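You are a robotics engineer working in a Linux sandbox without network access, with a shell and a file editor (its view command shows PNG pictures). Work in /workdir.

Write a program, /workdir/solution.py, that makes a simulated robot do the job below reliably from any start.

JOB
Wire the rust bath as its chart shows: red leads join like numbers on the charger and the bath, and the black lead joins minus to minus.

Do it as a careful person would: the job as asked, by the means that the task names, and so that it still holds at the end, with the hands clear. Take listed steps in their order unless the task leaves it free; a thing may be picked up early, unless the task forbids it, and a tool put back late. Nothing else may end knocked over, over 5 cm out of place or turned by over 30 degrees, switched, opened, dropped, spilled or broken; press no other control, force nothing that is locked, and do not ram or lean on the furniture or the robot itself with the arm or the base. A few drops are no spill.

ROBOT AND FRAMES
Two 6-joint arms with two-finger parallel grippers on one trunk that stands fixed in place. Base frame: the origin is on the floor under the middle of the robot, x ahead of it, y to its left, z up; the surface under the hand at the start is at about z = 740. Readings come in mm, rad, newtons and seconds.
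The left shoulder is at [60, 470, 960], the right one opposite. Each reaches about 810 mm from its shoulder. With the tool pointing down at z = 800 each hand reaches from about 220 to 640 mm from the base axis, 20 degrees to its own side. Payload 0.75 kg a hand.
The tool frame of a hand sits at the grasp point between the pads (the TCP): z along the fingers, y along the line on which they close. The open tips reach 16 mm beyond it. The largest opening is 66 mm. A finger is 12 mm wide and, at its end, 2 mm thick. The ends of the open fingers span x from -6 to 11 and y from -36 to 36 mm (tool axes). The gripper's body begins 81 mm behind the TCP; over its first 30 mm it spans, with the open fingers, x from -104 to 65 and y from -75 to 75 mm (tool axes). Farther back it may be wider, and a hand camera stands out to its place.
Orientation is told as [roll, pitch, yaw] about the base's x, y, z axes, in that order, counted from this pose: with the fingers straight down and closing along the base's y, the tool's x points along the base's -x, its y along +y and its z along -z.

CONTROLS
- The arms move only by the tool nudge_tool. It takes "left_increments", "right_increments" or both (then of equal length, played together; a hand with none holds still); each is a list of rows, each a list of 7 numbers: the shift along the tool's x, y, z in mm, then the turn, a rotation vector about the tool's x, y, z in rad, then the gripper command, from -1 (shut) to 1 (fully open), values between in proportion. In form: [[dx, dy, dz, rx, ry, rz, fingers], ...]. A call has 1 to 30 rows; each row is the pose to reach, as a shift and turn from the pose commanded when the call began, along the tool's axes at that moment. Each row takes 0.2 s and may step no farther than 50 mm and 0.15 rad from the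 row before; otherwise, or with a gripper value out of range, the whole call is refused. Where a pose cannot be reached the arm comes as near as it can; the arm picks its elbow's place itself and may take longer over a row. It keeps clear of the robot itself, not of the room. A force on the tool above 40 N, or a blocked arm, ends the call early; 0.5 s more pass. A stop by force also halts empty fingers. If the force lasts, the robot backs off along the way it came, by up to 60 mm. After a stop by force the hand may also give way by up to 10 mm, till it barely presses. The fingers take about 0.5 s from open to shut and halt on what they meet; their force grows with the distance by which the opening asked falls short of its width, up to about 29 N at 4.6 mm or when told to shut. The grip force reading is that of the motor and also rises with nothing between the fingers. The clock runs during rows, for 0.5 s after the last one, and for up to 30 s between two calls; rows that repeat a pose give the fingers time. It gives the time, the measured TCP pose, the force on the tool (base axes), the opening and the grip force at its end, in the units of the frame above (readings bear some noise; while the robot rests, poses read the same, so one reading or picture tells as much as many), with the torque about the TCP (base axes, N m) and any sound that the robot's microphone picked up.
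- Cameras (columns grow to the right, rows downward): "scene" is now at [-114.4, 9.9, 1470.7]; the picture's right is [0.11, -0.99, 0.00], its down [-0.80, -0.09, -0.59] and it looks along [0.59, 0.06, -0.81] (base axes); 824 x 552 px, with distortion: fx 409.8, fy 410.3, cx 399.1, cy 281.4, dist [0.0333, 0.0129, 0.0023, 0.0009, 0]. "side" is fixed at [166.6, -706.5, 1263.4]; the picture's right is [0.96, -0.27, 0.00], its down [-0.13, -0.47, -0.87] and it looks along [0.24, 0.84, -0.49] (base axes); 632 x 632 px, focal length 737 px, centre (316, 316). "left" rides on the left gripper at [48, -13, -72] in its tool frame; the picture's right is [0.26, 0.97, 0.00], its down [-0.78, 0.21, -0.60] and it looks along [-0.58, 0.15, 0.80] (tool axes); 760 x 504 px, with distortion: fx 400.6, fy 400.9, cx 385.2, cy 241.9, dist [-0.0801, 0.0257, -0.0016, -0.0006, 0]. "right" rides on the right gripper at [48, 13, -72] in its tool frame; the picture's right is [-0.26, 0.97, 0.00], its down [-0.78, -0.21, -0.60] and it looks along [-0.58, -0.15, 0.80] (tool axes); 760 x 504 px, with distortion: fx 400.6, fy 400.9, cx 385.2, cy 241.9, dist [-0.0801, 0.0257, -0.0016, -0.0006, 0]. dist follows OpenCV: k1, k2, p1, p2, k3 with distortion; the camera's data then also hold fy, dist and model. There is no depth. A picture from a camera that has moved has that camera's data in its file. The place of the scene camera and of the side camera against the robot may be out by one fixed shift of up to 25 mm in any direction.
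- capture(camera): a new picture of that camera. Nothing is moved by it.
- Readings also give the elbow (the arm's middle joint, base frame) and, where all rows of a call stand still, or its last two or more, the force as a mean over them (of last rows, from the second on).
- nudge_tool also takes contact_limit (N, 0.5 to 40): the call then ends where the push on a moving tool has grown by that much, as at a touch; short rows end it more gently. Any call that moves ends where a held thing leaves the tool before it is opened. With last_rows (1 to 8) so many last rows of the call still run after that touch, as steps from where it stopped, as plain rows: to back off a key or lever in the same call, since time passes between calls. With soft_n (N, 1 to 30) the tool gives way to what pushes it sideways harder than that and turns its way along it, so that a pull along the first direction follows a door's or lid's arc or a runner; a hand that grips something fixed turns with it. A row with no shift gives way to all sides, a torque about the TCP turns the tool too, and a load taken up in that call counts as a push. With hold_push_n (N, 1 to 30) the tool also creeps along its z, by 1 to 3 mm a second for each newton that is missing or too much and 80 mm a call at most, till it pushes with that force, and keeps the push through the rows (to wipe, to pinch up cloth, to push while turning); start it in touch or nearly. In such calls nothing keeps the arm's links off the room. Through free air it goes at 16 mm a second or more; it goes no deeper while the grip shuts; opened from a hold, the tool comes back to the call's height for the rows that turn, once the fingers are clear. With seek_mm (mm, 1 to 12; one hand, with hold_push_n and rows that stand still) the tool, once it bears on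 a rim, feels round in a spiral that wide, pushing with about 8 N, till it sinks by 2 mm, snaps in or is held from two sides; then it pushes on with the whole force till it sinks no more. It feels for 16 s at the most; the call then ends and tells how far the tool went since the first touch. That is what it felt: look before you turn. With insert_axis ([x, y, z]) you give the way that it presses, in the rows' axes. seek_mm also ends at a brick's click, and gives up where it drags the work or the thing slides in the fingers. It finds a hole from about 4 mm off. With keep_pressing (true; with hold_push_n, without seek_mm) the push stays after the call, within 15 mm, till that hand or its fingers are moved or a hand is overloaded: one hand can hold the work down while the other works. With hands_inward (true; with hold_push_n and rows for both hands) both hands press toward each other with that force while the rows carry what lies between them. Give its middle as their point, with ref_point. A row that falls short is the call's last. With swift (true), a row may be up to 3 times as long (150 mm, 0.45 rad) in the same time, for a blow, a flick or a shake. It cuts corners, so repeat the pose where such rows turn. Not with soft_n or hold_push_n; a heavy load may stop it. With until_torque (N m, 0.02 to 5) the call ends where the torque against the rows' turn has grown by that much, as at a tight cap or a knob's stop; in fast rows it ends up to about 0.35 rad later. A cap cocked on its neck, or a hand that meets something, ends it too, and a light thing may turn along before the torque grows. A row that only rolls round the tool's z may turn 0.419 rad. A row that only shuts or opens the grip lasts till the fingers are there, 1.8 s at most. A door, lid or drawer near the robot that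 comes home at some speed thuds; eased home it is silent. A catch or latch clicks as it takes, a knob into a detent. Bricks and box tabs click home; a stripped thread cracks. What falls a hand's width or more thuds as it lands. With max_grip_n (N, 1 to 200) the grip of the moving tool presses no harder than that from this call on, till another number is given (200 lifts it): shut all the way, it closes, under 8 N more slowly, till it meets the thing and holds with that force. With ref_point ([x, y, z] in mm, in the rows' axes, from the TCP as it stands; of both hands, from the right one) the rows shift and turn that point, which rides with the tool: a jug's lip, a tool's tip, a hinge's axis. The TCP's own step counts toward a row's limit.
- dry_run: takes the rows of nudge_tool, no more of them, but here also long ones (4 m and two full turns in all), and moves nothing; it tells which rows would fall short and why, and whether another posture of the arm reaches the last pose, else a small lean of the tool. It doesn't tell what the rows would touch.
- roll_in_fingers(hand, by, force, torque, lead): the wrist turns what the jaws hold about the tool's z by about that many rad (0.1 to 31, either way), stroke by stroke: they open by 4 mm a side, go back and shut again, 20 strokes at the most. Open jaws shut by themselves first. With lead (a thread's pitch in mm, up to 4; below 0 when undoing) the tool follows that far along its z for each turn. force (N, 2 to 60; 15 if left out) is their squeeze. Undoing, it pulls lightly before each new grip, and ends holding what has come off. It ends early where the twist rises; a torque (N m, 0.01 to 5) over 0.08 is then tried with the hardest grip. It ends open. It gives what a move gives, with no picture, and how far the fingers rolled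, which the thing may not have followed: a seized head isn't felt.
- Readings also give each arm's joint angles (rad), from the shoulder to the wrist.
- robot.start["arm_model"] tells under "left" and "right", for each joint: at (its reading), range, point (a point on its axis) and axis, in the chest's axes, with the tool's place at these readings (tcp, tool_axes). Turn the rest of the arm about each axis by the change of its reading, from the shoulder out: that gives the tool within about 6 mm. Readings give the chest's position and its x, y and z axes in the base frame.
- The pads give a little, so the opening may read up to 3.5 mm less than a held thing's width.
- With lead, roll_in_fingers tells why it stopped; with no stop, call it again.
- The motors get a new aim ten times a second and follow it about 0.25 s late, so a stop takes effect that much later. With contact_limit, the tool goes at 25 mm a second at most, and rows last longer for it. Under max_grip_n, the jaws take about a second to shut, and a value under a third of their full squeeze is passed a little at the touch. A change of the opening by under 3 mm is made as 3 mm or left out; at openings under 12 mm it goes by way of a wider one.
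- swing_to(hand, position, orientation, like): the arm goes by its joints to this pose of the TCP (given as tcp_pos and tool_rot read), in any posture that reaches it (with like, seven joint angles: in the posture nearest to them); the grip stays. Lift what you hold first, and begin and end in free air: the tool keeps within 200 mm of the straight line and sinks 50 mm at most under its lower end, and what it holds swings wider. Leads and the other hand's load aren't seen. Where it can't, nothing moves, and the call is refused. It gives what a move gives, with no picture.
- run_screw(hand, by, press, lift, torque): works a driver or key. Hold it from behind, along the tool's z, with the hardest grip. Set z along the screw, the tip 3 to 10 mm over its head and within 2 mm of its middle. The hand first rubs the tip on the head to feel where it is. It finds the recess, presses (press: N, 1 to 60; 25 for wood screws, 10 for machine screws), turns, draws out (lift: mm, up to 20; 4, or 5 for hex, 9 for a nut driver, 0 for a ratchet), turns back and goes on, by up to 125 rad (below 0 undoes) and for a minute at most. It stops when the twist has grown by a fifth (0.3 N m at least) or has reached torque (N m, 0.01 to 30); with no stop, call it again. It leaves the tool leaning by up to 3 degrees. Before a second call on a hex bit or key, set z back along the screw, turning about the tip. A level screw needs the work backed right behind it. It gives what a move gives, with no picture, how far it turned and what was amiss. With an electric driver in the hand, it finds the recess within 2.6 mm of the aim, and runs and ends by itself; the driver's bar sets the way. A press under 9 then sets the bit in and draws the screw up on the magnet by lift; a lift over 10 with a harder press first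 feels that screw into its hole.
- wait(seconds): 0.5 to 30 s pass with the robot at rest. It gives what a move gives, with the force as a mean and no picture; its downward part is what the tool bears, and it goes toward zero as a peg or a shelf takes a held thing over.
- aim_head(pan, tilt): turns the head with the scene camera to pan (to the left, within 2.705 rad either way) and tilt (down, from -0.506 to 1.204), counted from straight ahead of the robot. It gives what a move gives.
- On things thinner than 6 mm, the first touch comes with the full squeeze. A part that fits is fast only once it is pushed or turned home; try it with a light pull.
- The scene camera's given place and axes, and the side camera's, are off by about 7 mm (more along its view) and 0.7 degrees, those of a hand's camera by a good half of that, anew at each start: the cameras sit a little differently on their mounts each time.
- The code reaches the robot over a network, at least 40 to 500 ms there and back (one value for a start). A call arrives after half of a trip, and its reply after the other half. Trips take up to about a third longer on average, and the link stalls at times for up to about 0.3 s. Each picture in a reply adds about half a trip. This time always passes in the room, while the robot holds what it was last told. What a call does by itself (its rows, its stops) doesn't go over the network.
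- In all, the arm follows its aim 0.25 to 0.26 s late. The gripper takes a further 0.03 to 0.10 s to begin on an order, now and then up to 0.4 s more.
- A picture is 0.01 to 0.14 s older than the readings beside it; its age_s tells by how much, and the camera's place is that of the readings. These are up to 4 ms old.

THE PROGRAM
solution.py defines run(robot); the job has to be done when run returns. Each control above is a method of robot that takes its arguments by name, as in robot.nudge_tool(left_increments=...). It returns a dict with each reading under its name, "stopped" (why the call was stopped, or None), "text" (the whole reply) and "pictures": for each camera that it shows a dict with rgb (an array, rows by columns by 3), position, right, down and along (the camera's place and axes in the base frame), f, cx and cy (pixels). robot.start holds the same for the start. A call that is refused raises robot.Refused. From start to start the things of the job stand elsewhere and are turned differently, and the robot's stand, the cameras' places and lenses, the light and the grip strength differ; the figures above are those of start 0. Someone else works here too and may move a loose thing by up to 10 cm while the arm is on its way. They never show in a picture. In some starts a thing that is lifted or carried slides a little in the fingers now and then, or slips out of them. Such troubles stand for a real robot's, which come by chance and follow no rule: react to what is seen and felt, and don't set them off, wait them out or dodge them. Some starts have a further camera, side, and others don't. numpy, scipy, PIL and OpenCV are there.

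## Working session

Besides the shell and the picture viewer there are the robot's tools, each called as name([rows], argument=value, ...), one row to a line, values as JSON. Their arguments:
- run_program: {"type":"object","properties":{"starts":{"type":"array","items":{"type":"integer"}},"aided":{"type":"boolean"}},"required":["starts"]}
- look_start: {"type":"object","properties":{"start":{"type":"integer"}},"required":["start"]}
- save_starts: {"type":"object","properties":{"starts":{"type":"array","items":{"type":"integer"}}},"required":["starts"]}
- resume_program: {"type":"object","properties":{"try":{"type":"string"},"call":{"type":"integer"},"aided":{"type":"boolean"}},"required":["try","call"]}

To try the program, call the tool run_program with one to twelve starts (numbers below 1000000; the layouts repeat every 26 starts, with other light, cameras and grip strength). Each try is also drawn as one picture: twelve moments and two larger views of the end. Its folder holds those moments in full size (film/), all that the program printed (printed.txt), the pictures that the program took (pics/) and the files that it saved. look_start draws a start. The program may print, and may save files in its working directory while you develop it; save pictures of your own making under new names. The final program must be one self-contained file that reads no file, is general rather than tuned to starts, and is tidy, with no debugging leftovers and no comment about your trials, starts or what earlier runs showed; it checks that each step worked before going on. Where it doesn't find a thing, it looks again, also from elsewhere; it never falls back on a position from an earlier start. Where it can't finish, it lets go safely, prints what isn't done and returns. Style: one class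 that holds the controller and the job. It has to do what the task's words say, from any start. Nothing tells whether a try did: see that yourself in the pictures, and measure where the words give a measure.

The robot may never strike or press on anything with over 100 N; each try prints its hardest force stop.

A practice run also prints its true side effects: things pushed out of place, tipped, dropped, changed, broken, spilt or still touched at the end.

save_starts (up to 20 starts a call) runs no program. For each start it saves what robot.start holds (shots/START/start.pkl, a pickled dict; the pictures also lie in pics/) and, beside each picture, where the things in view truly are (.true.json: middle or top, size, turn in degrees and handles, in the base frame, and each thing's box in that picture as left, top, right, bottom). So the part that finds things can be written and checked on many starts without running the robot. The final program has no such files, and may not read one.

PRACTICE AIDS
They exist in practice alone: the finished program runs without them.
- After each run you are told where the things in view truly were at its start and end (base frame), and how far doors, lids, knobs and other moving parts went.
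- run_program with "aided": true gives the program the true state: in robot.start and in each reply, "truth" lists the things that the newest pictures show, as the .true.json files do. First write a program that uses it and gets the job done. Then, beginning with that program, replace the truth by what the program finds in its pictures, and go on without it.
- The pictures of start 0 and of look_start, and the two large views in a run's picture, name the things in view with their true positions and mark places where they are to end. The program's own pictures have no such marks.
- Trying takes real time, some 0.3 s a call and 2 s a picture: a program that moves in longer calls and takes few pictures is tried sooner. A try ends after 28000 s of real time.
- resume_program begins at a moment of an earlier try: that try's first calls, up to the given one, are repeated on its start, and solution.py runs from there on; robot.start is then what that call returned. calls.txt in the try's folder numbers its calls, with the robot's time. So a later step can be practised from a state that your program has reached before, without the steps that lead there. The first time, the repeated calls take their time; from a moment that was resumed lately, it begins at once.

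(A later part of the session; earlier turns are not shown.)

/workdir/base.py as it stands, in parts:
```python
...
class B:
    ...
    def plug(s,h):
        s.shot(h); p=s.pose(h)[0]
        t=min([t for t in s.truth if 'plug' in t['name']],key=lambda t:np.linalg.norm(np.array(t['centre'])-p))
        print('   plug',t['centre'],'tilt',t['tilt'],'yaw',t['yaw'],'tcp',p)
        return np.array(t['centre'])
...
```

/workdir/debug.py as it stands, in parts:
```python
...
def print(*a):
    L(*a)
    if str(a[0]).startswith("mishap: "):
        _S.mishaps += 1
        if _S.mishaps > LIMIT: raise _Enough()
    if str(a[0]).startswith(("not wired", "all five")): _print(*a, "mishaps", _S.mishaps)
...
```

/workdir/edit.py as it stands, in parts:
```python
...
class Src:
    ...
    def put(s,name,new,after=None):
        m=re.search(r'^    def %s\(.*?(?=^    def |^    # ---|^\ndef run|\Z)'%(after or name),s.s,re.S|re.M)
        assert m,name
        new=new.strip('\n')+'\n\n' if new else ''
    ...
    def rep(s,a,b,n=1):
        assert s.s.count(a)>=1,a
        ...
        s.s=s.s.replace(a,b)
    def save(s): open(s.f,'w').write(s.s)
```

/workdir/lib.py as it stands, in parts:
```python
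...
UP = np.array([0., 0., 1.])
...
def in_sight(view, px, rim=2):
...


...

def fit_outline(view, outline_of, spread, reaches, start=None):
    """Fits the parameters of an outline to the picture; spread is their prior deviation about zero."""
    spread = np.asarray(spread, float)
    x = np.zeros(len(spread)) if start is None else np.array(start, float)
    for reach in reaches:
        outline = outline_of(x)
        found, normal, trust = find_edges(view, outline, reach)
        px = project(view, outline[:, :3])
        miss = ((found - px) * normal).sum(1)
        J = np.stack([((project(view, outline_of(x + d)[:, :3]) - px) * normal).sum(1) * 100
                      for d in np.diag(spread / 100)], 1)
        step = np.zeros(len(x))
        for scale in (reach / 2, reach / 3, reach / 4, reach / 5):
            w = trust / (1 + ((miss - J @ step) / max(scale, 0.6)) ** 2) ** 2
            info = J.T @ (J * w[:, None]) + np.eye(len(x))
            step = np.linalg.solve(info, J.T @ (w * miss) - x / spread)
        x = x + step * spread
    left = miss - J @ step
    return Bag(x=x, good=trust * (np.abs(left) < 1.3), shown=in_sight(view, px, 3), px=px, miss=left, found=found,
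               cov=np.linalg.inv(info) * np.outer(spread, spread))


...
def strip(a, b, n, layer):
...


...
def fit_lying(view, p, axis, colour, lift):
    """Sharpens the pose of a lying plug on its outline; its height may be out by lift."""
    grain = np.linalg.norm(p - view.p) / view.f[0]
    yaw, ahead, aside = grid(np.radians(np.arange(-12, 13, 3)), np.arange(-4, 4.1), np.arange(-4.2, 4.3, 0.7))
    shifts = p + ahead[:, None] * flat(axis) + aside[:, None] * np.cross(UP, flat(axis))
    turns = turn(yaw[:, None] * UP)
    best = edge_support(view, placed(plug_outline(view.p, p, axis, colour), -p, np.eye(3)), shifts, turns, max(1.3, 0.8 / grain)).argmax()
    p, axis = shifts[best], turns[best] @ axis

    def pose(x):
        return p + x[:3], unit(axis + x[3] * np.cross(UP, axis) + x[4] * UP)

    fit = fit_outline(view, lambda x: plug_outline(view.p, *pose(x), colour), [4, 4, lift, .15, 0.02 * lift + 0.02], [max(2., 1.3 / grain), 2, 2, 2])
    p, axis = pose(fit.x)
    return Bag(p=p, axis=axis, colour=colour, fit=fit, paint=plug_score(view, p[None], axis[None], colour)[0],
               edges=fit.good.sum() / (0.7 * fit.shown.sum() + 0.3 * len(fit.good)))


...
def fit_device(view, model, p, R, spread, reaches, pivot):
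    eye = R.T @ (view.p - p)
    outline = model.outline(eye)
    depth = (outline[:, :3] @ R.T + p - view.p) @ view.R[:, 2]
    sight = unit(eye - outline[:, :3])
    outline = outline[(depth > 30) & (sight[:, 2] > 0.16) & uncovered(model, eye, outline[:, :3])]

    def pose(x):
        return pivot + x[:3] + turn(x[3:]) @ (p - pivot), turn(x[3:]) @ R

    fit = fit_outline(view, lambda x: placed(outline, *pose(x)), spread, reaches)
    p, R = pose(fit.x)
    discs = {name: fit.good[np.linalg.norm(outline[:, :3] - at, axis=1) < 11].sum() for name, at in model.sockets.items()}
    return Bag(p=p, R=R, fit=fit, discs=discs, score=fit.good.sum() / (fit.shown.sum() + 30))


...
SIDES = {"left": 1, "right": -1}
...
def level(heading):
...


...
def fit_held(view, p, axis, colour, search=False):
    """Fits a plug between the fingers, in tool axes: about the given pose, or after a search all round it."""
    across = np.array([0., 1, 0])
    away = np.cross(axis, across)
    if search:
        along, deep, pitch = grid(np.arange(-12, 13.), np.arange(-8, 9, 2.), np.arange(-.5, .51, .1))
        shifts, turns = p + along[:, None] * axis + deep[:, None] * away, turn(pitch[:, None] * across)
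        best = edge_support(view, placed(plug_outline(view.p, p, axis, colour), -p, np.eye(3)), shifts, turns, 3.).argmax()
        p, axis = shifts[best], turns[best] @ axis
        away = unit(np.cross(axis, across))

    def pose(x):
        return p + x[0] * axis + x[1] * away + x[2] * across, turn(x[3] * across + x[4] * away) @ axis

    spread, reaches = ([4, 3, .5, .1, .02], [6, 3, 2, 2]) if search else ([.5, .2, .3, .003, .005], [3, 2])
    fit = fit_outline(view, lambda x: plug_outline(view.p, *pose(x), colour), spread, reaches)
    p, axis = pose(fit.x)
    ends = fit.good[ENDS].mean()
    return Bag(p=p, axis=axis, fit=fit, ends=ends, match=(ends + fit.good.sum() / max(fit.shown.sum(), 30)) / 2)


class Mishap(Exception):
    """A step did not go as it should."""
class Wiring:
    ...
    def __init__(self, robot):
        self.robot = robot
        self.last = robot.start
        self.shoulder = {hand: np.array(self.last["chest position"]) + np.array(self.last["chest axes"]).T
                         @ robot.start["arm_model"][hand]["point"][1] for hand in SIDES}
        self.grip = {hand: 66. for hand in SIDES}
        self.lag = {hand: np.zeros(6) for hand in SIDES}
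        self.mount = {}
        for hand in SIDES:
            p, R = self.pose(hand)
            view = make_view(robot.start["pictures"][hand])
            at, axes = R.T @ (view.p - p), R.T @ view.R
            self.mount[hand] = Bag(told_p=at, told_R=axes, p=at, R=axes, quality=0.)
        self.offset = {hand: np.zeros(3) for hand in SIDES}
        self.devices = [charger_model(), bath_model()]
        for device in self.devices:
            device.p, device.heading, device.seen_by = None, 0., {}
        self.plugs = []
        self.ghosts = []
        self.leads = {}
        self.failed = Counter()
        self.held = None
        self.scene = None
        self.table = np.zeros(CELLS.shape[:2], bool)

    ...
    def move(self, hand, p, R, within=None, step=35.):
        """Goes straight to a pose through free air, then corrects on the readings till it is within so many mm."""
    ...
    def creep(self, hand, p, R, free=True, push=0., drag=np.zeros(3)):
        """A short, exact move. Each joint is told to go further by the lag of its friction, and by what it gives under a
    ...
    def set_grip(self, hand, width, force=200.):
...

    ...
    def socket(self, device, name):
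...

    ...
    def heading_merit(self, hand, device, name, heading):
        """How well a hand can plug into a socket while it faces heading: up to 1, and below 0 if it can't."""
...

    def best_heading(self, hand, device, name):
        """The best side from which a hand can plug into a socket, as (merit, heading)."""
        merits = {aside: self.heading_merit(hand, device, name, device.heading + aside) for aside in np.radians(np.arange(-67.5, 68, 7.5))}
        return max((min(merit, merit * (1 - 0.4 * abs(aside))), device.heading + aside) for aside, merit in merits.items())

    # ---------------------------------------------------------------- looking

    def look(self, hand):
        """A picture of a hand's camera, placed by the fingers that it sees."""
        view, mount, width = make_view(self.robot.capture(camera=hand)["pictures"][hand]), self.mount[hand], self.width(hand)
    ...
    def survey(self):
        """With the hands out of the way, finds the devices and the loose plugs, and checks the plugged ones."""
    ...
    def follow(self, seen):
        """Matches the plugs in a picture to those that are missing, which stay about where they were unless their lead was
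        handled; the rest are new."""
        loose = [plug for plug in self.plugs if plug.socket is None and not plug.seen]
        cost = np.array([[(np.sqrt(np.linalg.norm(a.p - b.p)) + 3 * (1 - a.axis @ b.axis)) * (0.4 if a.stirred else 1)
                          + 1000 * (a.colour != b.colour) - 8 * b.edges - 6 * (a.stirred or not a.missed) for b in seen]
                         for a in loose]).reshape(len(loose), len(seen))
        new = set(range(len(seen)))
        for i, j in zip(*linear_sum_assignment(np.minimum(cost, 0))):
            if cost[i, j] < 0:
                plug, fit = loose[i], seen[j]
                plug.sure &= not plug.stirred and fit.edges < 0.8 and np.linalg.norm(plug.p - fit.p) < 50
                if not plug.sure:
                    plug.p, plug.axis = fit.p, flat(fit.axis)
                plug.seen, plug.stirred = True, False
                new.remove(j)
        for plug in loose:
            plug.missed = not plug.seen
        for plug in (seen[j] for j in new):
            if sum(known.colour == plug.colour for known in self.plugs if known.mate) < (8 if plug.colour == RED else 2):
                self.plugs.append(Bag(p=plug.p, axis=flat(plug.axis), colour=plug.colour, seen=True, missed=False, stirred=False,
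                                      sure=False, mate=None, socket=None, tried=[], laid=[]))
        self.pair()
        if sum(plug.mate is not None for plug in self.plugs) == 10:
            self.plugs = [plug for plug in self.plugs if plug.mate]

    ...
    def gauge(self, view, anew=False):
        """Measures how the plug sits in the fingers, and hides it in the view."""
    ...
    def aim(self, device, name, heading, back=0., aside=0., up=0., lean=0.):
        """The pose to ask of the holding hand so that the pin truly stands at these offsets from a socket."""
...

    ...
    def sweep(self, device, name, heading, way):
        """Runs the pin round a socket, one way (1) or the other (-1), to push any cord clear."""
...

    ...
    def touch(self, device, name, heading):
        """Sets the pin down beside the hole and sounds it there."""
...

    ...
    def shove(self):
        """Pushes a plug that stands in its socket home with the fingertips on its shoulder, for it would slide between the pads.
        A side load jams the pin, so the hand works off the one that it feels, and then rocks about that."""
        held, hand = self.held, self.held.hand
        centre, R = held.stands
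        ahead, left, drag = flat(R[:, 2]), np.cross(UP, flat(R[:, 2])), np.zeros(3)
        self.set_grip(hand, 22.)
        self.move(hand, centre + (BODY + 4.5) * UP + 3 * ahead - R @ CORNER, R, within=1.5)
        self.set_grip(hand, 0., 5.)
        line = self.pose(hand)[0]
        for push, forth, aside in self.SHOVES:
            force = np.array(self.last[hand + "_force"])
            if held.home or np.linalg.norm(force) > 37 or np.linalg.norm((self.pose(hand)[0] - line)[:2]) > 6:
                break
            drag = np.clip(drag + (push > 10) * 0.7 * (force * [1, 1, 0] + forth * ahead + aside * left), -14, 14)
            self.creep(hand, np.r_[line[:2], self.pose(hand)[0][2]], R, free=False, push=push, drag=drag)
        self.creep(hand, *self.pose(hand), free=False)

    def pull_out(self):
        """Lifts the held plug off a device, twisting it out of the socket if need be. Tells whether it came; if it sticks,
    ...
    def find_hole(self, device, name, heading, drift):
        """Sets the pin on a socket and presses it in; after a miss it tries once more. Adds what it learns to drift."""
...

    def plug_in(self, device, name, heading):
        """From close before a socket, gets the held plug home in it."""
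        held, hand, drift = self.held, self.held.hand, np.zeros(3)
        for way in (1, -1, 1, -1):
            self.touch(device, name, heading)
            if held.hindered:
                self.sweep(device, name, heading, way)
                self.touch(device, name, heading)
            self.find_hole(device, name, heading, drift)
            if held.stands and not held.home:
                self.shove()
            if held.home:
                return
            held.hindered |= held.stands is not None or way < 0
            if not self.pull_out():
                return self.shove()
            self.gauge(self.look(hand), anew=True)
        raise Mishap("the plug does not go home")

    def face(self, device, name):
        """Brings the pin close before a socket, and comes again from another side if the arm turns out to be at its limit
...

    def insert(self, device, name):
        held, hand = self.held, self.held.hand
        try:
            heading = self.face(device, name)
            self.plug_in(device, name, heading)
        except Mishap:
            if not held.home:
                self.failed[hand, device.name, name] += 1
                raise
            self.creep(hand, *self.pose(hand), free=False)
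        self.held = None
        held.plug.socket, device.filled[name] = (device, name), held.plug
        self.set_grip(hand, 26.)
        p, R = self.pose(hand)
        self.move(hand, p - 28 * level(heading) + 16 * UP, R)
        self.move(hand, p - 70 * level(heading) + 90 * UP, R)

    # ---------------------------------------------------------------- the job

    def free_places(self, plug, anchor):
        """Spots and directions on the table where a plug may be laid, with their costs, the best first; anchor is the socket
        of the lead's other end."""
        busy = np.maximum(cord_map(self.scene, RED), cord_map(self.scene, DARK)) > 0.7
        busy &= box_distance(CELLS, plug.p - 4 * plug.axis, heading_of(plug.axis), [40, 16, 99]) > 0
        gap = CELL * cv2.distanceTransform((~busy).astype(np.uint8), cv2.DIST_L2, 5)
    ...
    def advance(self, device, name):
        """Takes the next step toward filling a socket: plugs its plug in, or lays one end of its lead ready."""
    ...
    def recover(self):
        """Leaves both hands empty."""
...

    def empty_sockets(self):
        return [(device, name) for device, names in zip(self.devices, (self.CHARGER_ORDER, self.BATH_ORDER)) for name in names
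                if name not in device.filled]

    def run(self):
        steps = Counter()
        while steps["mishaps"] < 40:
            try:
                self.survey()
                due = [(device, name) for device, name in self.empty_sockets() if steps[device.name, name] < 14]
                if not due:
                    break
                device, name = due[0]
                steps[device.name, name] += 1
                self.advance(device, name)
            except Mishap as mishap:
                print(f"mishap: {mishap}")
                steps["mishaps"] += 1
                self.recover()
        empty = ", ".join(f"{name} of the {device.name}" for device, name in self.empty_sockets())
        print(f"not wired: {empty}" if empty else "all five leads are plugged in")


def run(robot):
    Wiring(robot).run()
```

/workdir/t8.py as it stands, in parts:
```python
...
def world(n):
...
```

```bash
cd /workdir && cat > t33.py <<'E'
from t8 import *
for n in range(26):
    w=world(n); c,b=w.devices; o='%2d'%n
    for k in w.CHARGER_ORDER: c.filled[k]=w.plugs[0]
    for k in w.BATH_ORDER:
        w.held=None
        if k in ('2','minus'):
            hand=max((*w.best_heading(h,b,k),h) for h in SIDES)[2]
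            o+=' | b%s %s'%(k[0],hand[0])+' '.join('%4.1f'%w.heading_merit(hand,b,k,b.heading+np.radians(a)) for a in (-30,-15,0,15,22,30,37,45,60))
        b.filled[k]=w.plugs[0]
    print(o.replace('0.',' .'),'hd %.0f'%np.degrees(b.heading), b.p.round())
E
python3 t33.py; cat ev.py | head -40
```

```text
 0 | b2 r-1.4   .2  1.0  1.0  1.0   .4 - .1 - .8 - .0 | bm r  .8  1.0  1.0  1.0   .7   .3 -1.2 -1.2   .6 hd -0 [516. -92. 846.]
 1 | b2 l- .8   .7  1.0  1.0  1.0   .9   .4 -1.1 -1.5 | bm l- .2   .9  1.0   .1 -1.1 -1.4 -1.6 -1.9 -2.3 hd -3 [556.  21. 846.]
 2 | b2 r 1.0  1.0  1.0   .8   .4 - .5 -1.2   .0   .9 | bm r 1.0  1.0  1.0   .5 - .7 -1.0 - .2   .7  1.0 hd 2 [ 553. -193.  846.]
 3 | b2 l  .1  1.0  1.0  1.0   .4 -1.1 -1.3 -1.5 -2.0 | bm r-1.4   .2  1.0  1.0   .7   .1 - .4 -1.0   .2 hd -1 [545. -32. 846.]
 4 | b2 l  .0  1.0  1.0   .8   .3 -1.1 -1.3 -1.6 -2.0 | bm r-1.4   .1  1.0  1.0   .6 - .1 - .5 - .5   .3 hd 0 [555. -30. 846.]
 5 | b2 r-1.6 -1.1   .8  1.0   .9   .2 - .3 - .6 - .1 | bm r  .2  1.0  1.0   .9   .5   .0 -1.1 -1.1   .5 hd -0 [545. -82. 846.]
 6 | b2 r-1.4   .0  1.0  1.0   .7   .1 - .4 -1.2   .1 | bm r  .5  1.0  1.0   .8   .4 - .0 -1.1 - .3   .7 hd -2 [ 567. -122.  846.]
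 7 | b2 l- .1  1.0  1.0   .7   .2 -1.2 -1.4 -1.6 -2.1 | bm r-1.6 -1.1   .8  1.0   .5 - .2 - .7 - .7   .3 hd 0 [575. -22. 846.]
 8 | b2 r-1.5 -1.0  1.0  1.0   .7   .1 - .4 -1.2   .1 | bm r  .4  1.0  1.0   .8   .3 - .1 -1.2 - .1   .7 hd 1 [550. -91. 846.]
 9 | b2 l- .1  1.0   .9 -1.1 -1.3 -1.5 -1.7 -2.0 -2.4 | bm r-1.1   .7  1.0   .9   .4 - .1 -1.2 -1.2   .4 hd -1 [567. -74. 846.]
10 | b2 r  .3  1.0  1.0  1.0  1.0   .5   .2 -1.0   .3 | bm r 1.0  1.0  1.0  1.0   .7 - .2 -1.0 - .8  1.0 hd 0 [ 495. -132.  846.]
11 | b2 l  .4  1.0  1.0 -1.0 -1.3 -1.5 -1.7 -2.0 -2.4 | bm r-1.0  1.0  1.0   .7   .2 - .2 -1.3 - .2   .7 hd 3 [555. -64. 846.]
12 | b2 r-1.1   .8  1.0  1.0   .7   .1 - .2 - .8   .3 | bm r 1.0  1.0  1.0   .8   .4 - .6 -1.1   .0   .9 hd 2 [ 531. -119.  846.]
13 | b2 r-1.4   .2  1.0  1.0  1.0   .5   .0 -1.0 - .1 | bm r  .8  1.0  1.0  1.0   .8   .4 - .8 - .8   .6 hd -0 [502. -85. 846.]
14 | b2 l  .1   .9  1.0  1.0  1.0   .4 -1.0 -1.3 -1.7 | bm r-1.3   .3  1.0  1.0  1.0   .6   .1 - .5 - .1 hd -5 [514. -34. 846.]
15 | b2 l  .5  1.0  1.0   .1 -1.2 -1.4 -1.6 -1.9 -2.3 | bm r  .3  1.0  1.0   .9   .4   .0 - .7 - .7   .6 hd 3 [530. -70. 846.]
16 | b2 l  .0   .9  1.0  1.0  1.0   .6   .0 -1.2 -1.7 | bm l- .0  1.0   .8 -1.1 -1.3 -1.6 -1.8 -2.0 -2.5 hd 0 [563.  18. 846.]
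17 | b2 l- .3   .9  1.0 -1.0 -1.2 -1.5 -1.7 -1.9 -2.4 | bm r-1.7 -1.3   .3   .8   .3 - .3 - .7 - .4   .7 hd 1 [620. -26. 846.]
18 | b2 r-1.3   .4  1.0   .8   .3 - .3 - .5 - .5   .5 | bm r  .7  1.0  1.0   .4   .0 - .7 -1.1   .1  1.0 hd 5 [560. -95. 846.]
19 | b2 l  .2  1.0  1.0   .8   .2 -1.1 -1.4 -1.6 -2.0 | bm r  .3  1.0  1.0  1.0  1.0   .5   .2 - .8   .3 hd -3 [498. -74. 846.]
20 | b2 l-1.1   .7  1.0  1.0  1.0  1.0   .6   .0 -1.4 | bm l- .2   .9  1.0   .4 -1.0 -1.3 -1.5 -1.8 -2.2 hd -3 [551.  28. 846.]
21 | b2 l  .7  1.0  1.0  1.0  1.0  1.0   .5 -1.0 -1.5 | bm r-1.5 -1.0  1.0  1.0   .7   .1 - .4 -1.3   .1 hd 4 [507.  20. 846.]
22 | b2 r-1.1   .9  1.0  1.0   .6   .1 - .3 - .6   .3 | bm r 1.0  1.0  1.0   .8   .4 - .8 -1.0   .2  1.0 hd 0 [ 542. -134.  846.]
23 | b2 r-1.4   .2  1.0   .8   .2 - .4 - .7 - .6   .6 | bm r  .4  1.0  1.0   .3 - .1 - .7 - .7   .1  1.0 hd 6 [571. -88. 846.]
24 | b2 r  .1  1.0  1.0  1.0   .9   .5   .1 -1.0   .3 | bm r 1.0  1.0  1.0  1.0   .7 - .1 - .9 - .9   .9 hd -0 [ 501. -132.  846.]
25 | b2 l- .5   .6  1.0  1.0   .8   .2 -1.1 -1.4 -1.8 | bm l- .2  1.0   .4 -1.2 -1.4 -1.7 -1.9 -2.1 -2.6 hd -1 [591.  14. 846.]
import sys,glob,re
n=int(sys.argv[2]) if len(sys.argv)>2 else 25; a=int(sys.argv[3]) if len(sys.argv)>3 else 0
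for d in sorted(glob.glob('runs/'+sys.argv[1]+'*')):
    print('==',d); out=[]; call=0; cur=''; last=''
    for l in open(d+'/log.txt'):
        m=re.match(r' *#(\d+)',l)
        if m: call=int(m.group(1))
        t=l.strip()
        if t.startswith('advance'):
            if cur: out.append(cur)
            cur='#%d %s:'%(call,t[8:]); last=''
        elif re.match(r'(take|insert|lay|search|shove|pull_out|put_back|rake|sweep)\b',t):
            w=t.split(); 
            cur+=' '+(('T' if t.endswith('True') else 'pick')+w[1][0]+re.sub(r'[. ]+',' ',t[t.index('plug')+4:t.index(']')+1]).replace(' ]',']').replace('[ ','[') if w[0]=='take' else 'I'+w[1][0]+w[2]+'#%d'%call if w[0]=='insert' else w[0])
        elif t.startswith('press'): cur+=' p'
        elif 'heard: snap' in t: cur+=' SNAP'
        elif t.startswith('gap'): last='gap'
        elif last=='gap' and t.startswith('#') and 'true' in t: cur+=' z'+t.split(']')[0].split(',')[-1].strip()[:3]
        elif last=='gap' and t.startswith('= '): last=''
        elif t.startswith('!!') and t!=last: cur+=' !!#%d '%call+t[3:48]; last=t
        elif t.startswith('the plug is out'): cur+=' OUT:'+t[19:]
        elif t.startswith(('Traceback','not wired','all five')): cur+=' '+t
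    out.append(cur); print('\n'.join(out[a:a+n]))
```

```bash
cd /workdir && cp ctl.py ctl_v8b.py && cp vis.py vis_v8.py && cp dev.py dev_v8.py && cp geo.py geo_v8.py && cat > ed11.py <<'E'
from edit import Src
s=Src('ctl.py')
s.rep('''            device.p, device.heading, device.seen_by = None, 0., {}
''','''            device.p, device.heading, device.seen_by = None, 0., {}
            device.balked = {name: [] for name in device.sockets}
''')
s.put('best_heading','''    def best_heading(self, hand, device, name):
        """The best side from which a hand can plug into a socket, as (merit, heading). Sides that have failed count less."""
        ways = []
        for aside in np.radians(np.arange(-67.5, 68, 7.5)):
            merit = self.heading_merit(hand, device, name, device.heading + aside)
            likeness = max((np.exp(-((aside - failed) / 0.3) ** 2) for failed in device.balked[name]), default=0)
            ways.append((min(merit, merit * (1 - 0.4 * abs(aside)) * (1 - 0.6 * likeness)), device.heading + aside))
        return max(ways)
''')
s.rep('''            force = np.array(self.last[hand + "_force"])
            if held.home or np.linalg.norm(force) > 37 or np.linalg.norm((self.pose(hand)[0] - line)[:2]) > 6:
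                break
''','''            force, home = np.array(self.last[hand + "_force"]), held.home
            if np.linalg.norm(force) > 37 or np.linalg.norm((self.pose(hand)[0] - line)[:2]) > 6:
                break
''')
s.rep('''free=False, push=push, drag=drag)
''','''free=False, push=push, drag=drag)
            if home:
                break
''')
s.put('plug_in','''    def plug_in(self, device, name, heading):
        """From close before a socket, tries twice to get the held plug home in it. Tells whether the plug stays there."""
        held, hand, drift = self.held, self.held.hand, np.zeros(3)
        for way in (1, -1):
            self.touch(device, name, heading)
            if held.hindered:
                self.sweep(device, name, heading, way)
                self.touch(device, name, heading)
            self.find_hole(device, name, heading, drift)
            if held.stands and not held.home:
                self.shove()
            if held.home:
                return True
            held.hindered |= held.stands is not None or way < 0
            if not self.pull_out():
                self.shove()
                return True
            self.gauge(self.look(hand), anew=True)
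        return False
''')
s.put('insert','''    def insert(self, device, name):
        """Plugs the held plug into a socket, from a second side if the first will not do, and lets go of it."""
        held, hand = self.held, self.held.hand
        try:
            for again in (True, False):
                heading = self.face(device, name)
                if self.plug_in(device, name, heading):
                    break
                device.balked[name].append(heading - device.heading)
                if not again:
                    raise Mishap("the plug does not go home")
                self.move(hand, *self.aim(device, name, heading, *self.LOOKOUTS[0]))
        except Mishap:
            if not held.home:
                self.failed[hand, device.name, name] += 1
                raise
            self.creep(hand, *self.pose(hand), free=False)
        self.held = None
        held.plug.socket, held.plug.home, device.filled[name] = (device, name), held.home, held.plug
        self.set_grip(hand, 26.)
        p, R = self.pose(hand)
        self.move(hand, p - 28 * level(heading) + 16 * UP, R)
        self.move(hand, p - 70 * level(heading) + 90 * UP, R)
''')
s.rep('sure=False, mate=None, socket=None, tried','sure=False, mate=None, socket=None, home=False, tried')
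s.put('empty_sockets','''    def sockets(self):
        return [(device, name) for device, names in zip(self.devices, (self.CHARGER_ORDER, self.BATH_ORDER)) for name in names]
''')
s.put('run','''    def run(self):
        """Fills the sockets in their order; one that keeps failing is put off."""
        steps, mishaps = Counter(), 0
        while mishaps < 40:
            try:
                self.survey()
                due = [(device, name) for device, name in self.sockets() if name not in device.filled and steps[device.name, name] < 14]
                if not due:
                    break
                device, name = min(due, key=lambda socket: len(socket[0].balked[socket[1]]) // 4)
                steps[device.name, name] += 1
                self.advance(device, name)
            except Mishap as mishap:
                print(f"mishap: {mishap}")
                mishaps += 1
                self.recover()
        undone = ", ".join(f"{name} of the {device.name} {'did not snap home' if name in device.filled else 'is empty'}"
                           for device, name in self.sockets() if not (name in device.filled and device.filled[name].home))
        print(f"not wired: {undone}" if undone else "all five leads are plugged in")
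''')
s.save()
def sub(f,pairs):
    t=open(f).read()
    for a,b in pairs:
        assert t.count(a)==1,(f,a,t.count(a)); t=t.replace(a,b)
    open(f,'w').write(t)
sub('vis.py',[('def fit_outline(view, outline_of, spread, reaches, start=None):','def fit_outline(view, outline_of, spread, reaches):'),
('x = np.zeros(len(spread)) if start is None else np.array(start, float)','x = np.zeros(len(spread))'),
('''    left = miss - J @ step
    return Bag(x=x, good=trust * (np.abs(left) < 1.3), shown=in_sight(view, px, 3), px=px, miss=left, found=found,
               cov=np.linalg.inv(info) * np.outer(spread, spread))''','''    return Bag(x=x, good=trust * (np.abs(miss - J @ step) < 1.3), shown=in_sight(view, px, 3))'''),
('colour=colour, fit=fit, paint','colour=colour, paint')])
sub('dev.py',[('Bag(p=p, R=R, fit=fit, discs','Bag(p=p, R=R, discs')])
sub('geo.py',[('Bag(p=p, axis=axis, fit=fit, ends','Bag(p=p, axis=axis, ends')])
open('build.py','w').write('''import sys
parts=[open('vis.py').read(), open('dev.py').read().replace('from vis import *\\n\\n\\n',''), open('geo.py').read(), open('ctl.py').read()]
s='\\n\\n'.join(p.strip('\\n')+'\\n' for p in parts)
d=s
for a,b in (('shown=in_sight(view, px, 3))','shown=in_sight(view, px, 3), px=px)'),('colour=colour, paint','colour=colour, fit=fit, paint'),('Bag(p=p, R=R, discs','Bag(p=p, R=R, fit=fit, discs'),('Bag(p=p, axis=axis, ends','Bag(p=p, axis=axis, fit=fit, ends')):
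    assert d.count(a)==1,a; d=d.replace(a,b)
open('lib.py','w').write(d)
extra=''.join('\\n'+a+'\\n' for a in sys.argv[1:] if a!='final')
open('solution.py','w').write(s if 'final' in sys.argv else d+open('debug.py').read()+extra)
''')
E
python3 ed11.py && python3 build.py 'LIMIT=9' && python3 chk.py; tail -32 ctl.py; cd /tmp/smoke && timeout 300 python3 smoke.py 2>&1 | tail -3
```

```text
            if self.grip[hand] < 20:
                try:
                    self.set_grip(hand, 30.)
                except Mishap as mishap:
                    print(mishap)

    def sockets(self):
        return [(device, name) for device, names in zip(self.devices, (self.CHARGER_ORDER, self.BATH_ORDER)) for name in names]

    def run(self):
        """Fills the sockets in their order; one that keeps failing is put off."""
        steps, mishaps = Counter(), 0
        while mishaps < 40:
            try:
                self.survey()
                due = [(device, name) for device, name in self.sockets() if name not in device.filled and steps[device.name, name] < 14]
                if not due:
                    break
                device, name = min(due, key=lambda socket: len(socket[0].balked[socket[1]]) // 4)
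                steps[device.name, name] += 1
                self.advance(device, name)
            except Mishap as mishap:
                print(f"mishap: {mishap}")
                mishaps += 1
                self.recover()
        undone = ", ".join(f"{name} of the {device.name} {'did not snap home' if name in device.filled else 'is empty'}"
                           for device, name in self.sockets() if not (name in device.filled and device.filled[name].home))
        print(f"not wired: {undone}" if undone else "all five leads are plugged in")


def run(robot):
    Wiring(robot).run()
               ^^^^^^^^^^^^^^^^^^^^^^^^^^^^
RuntimeError: enough
```

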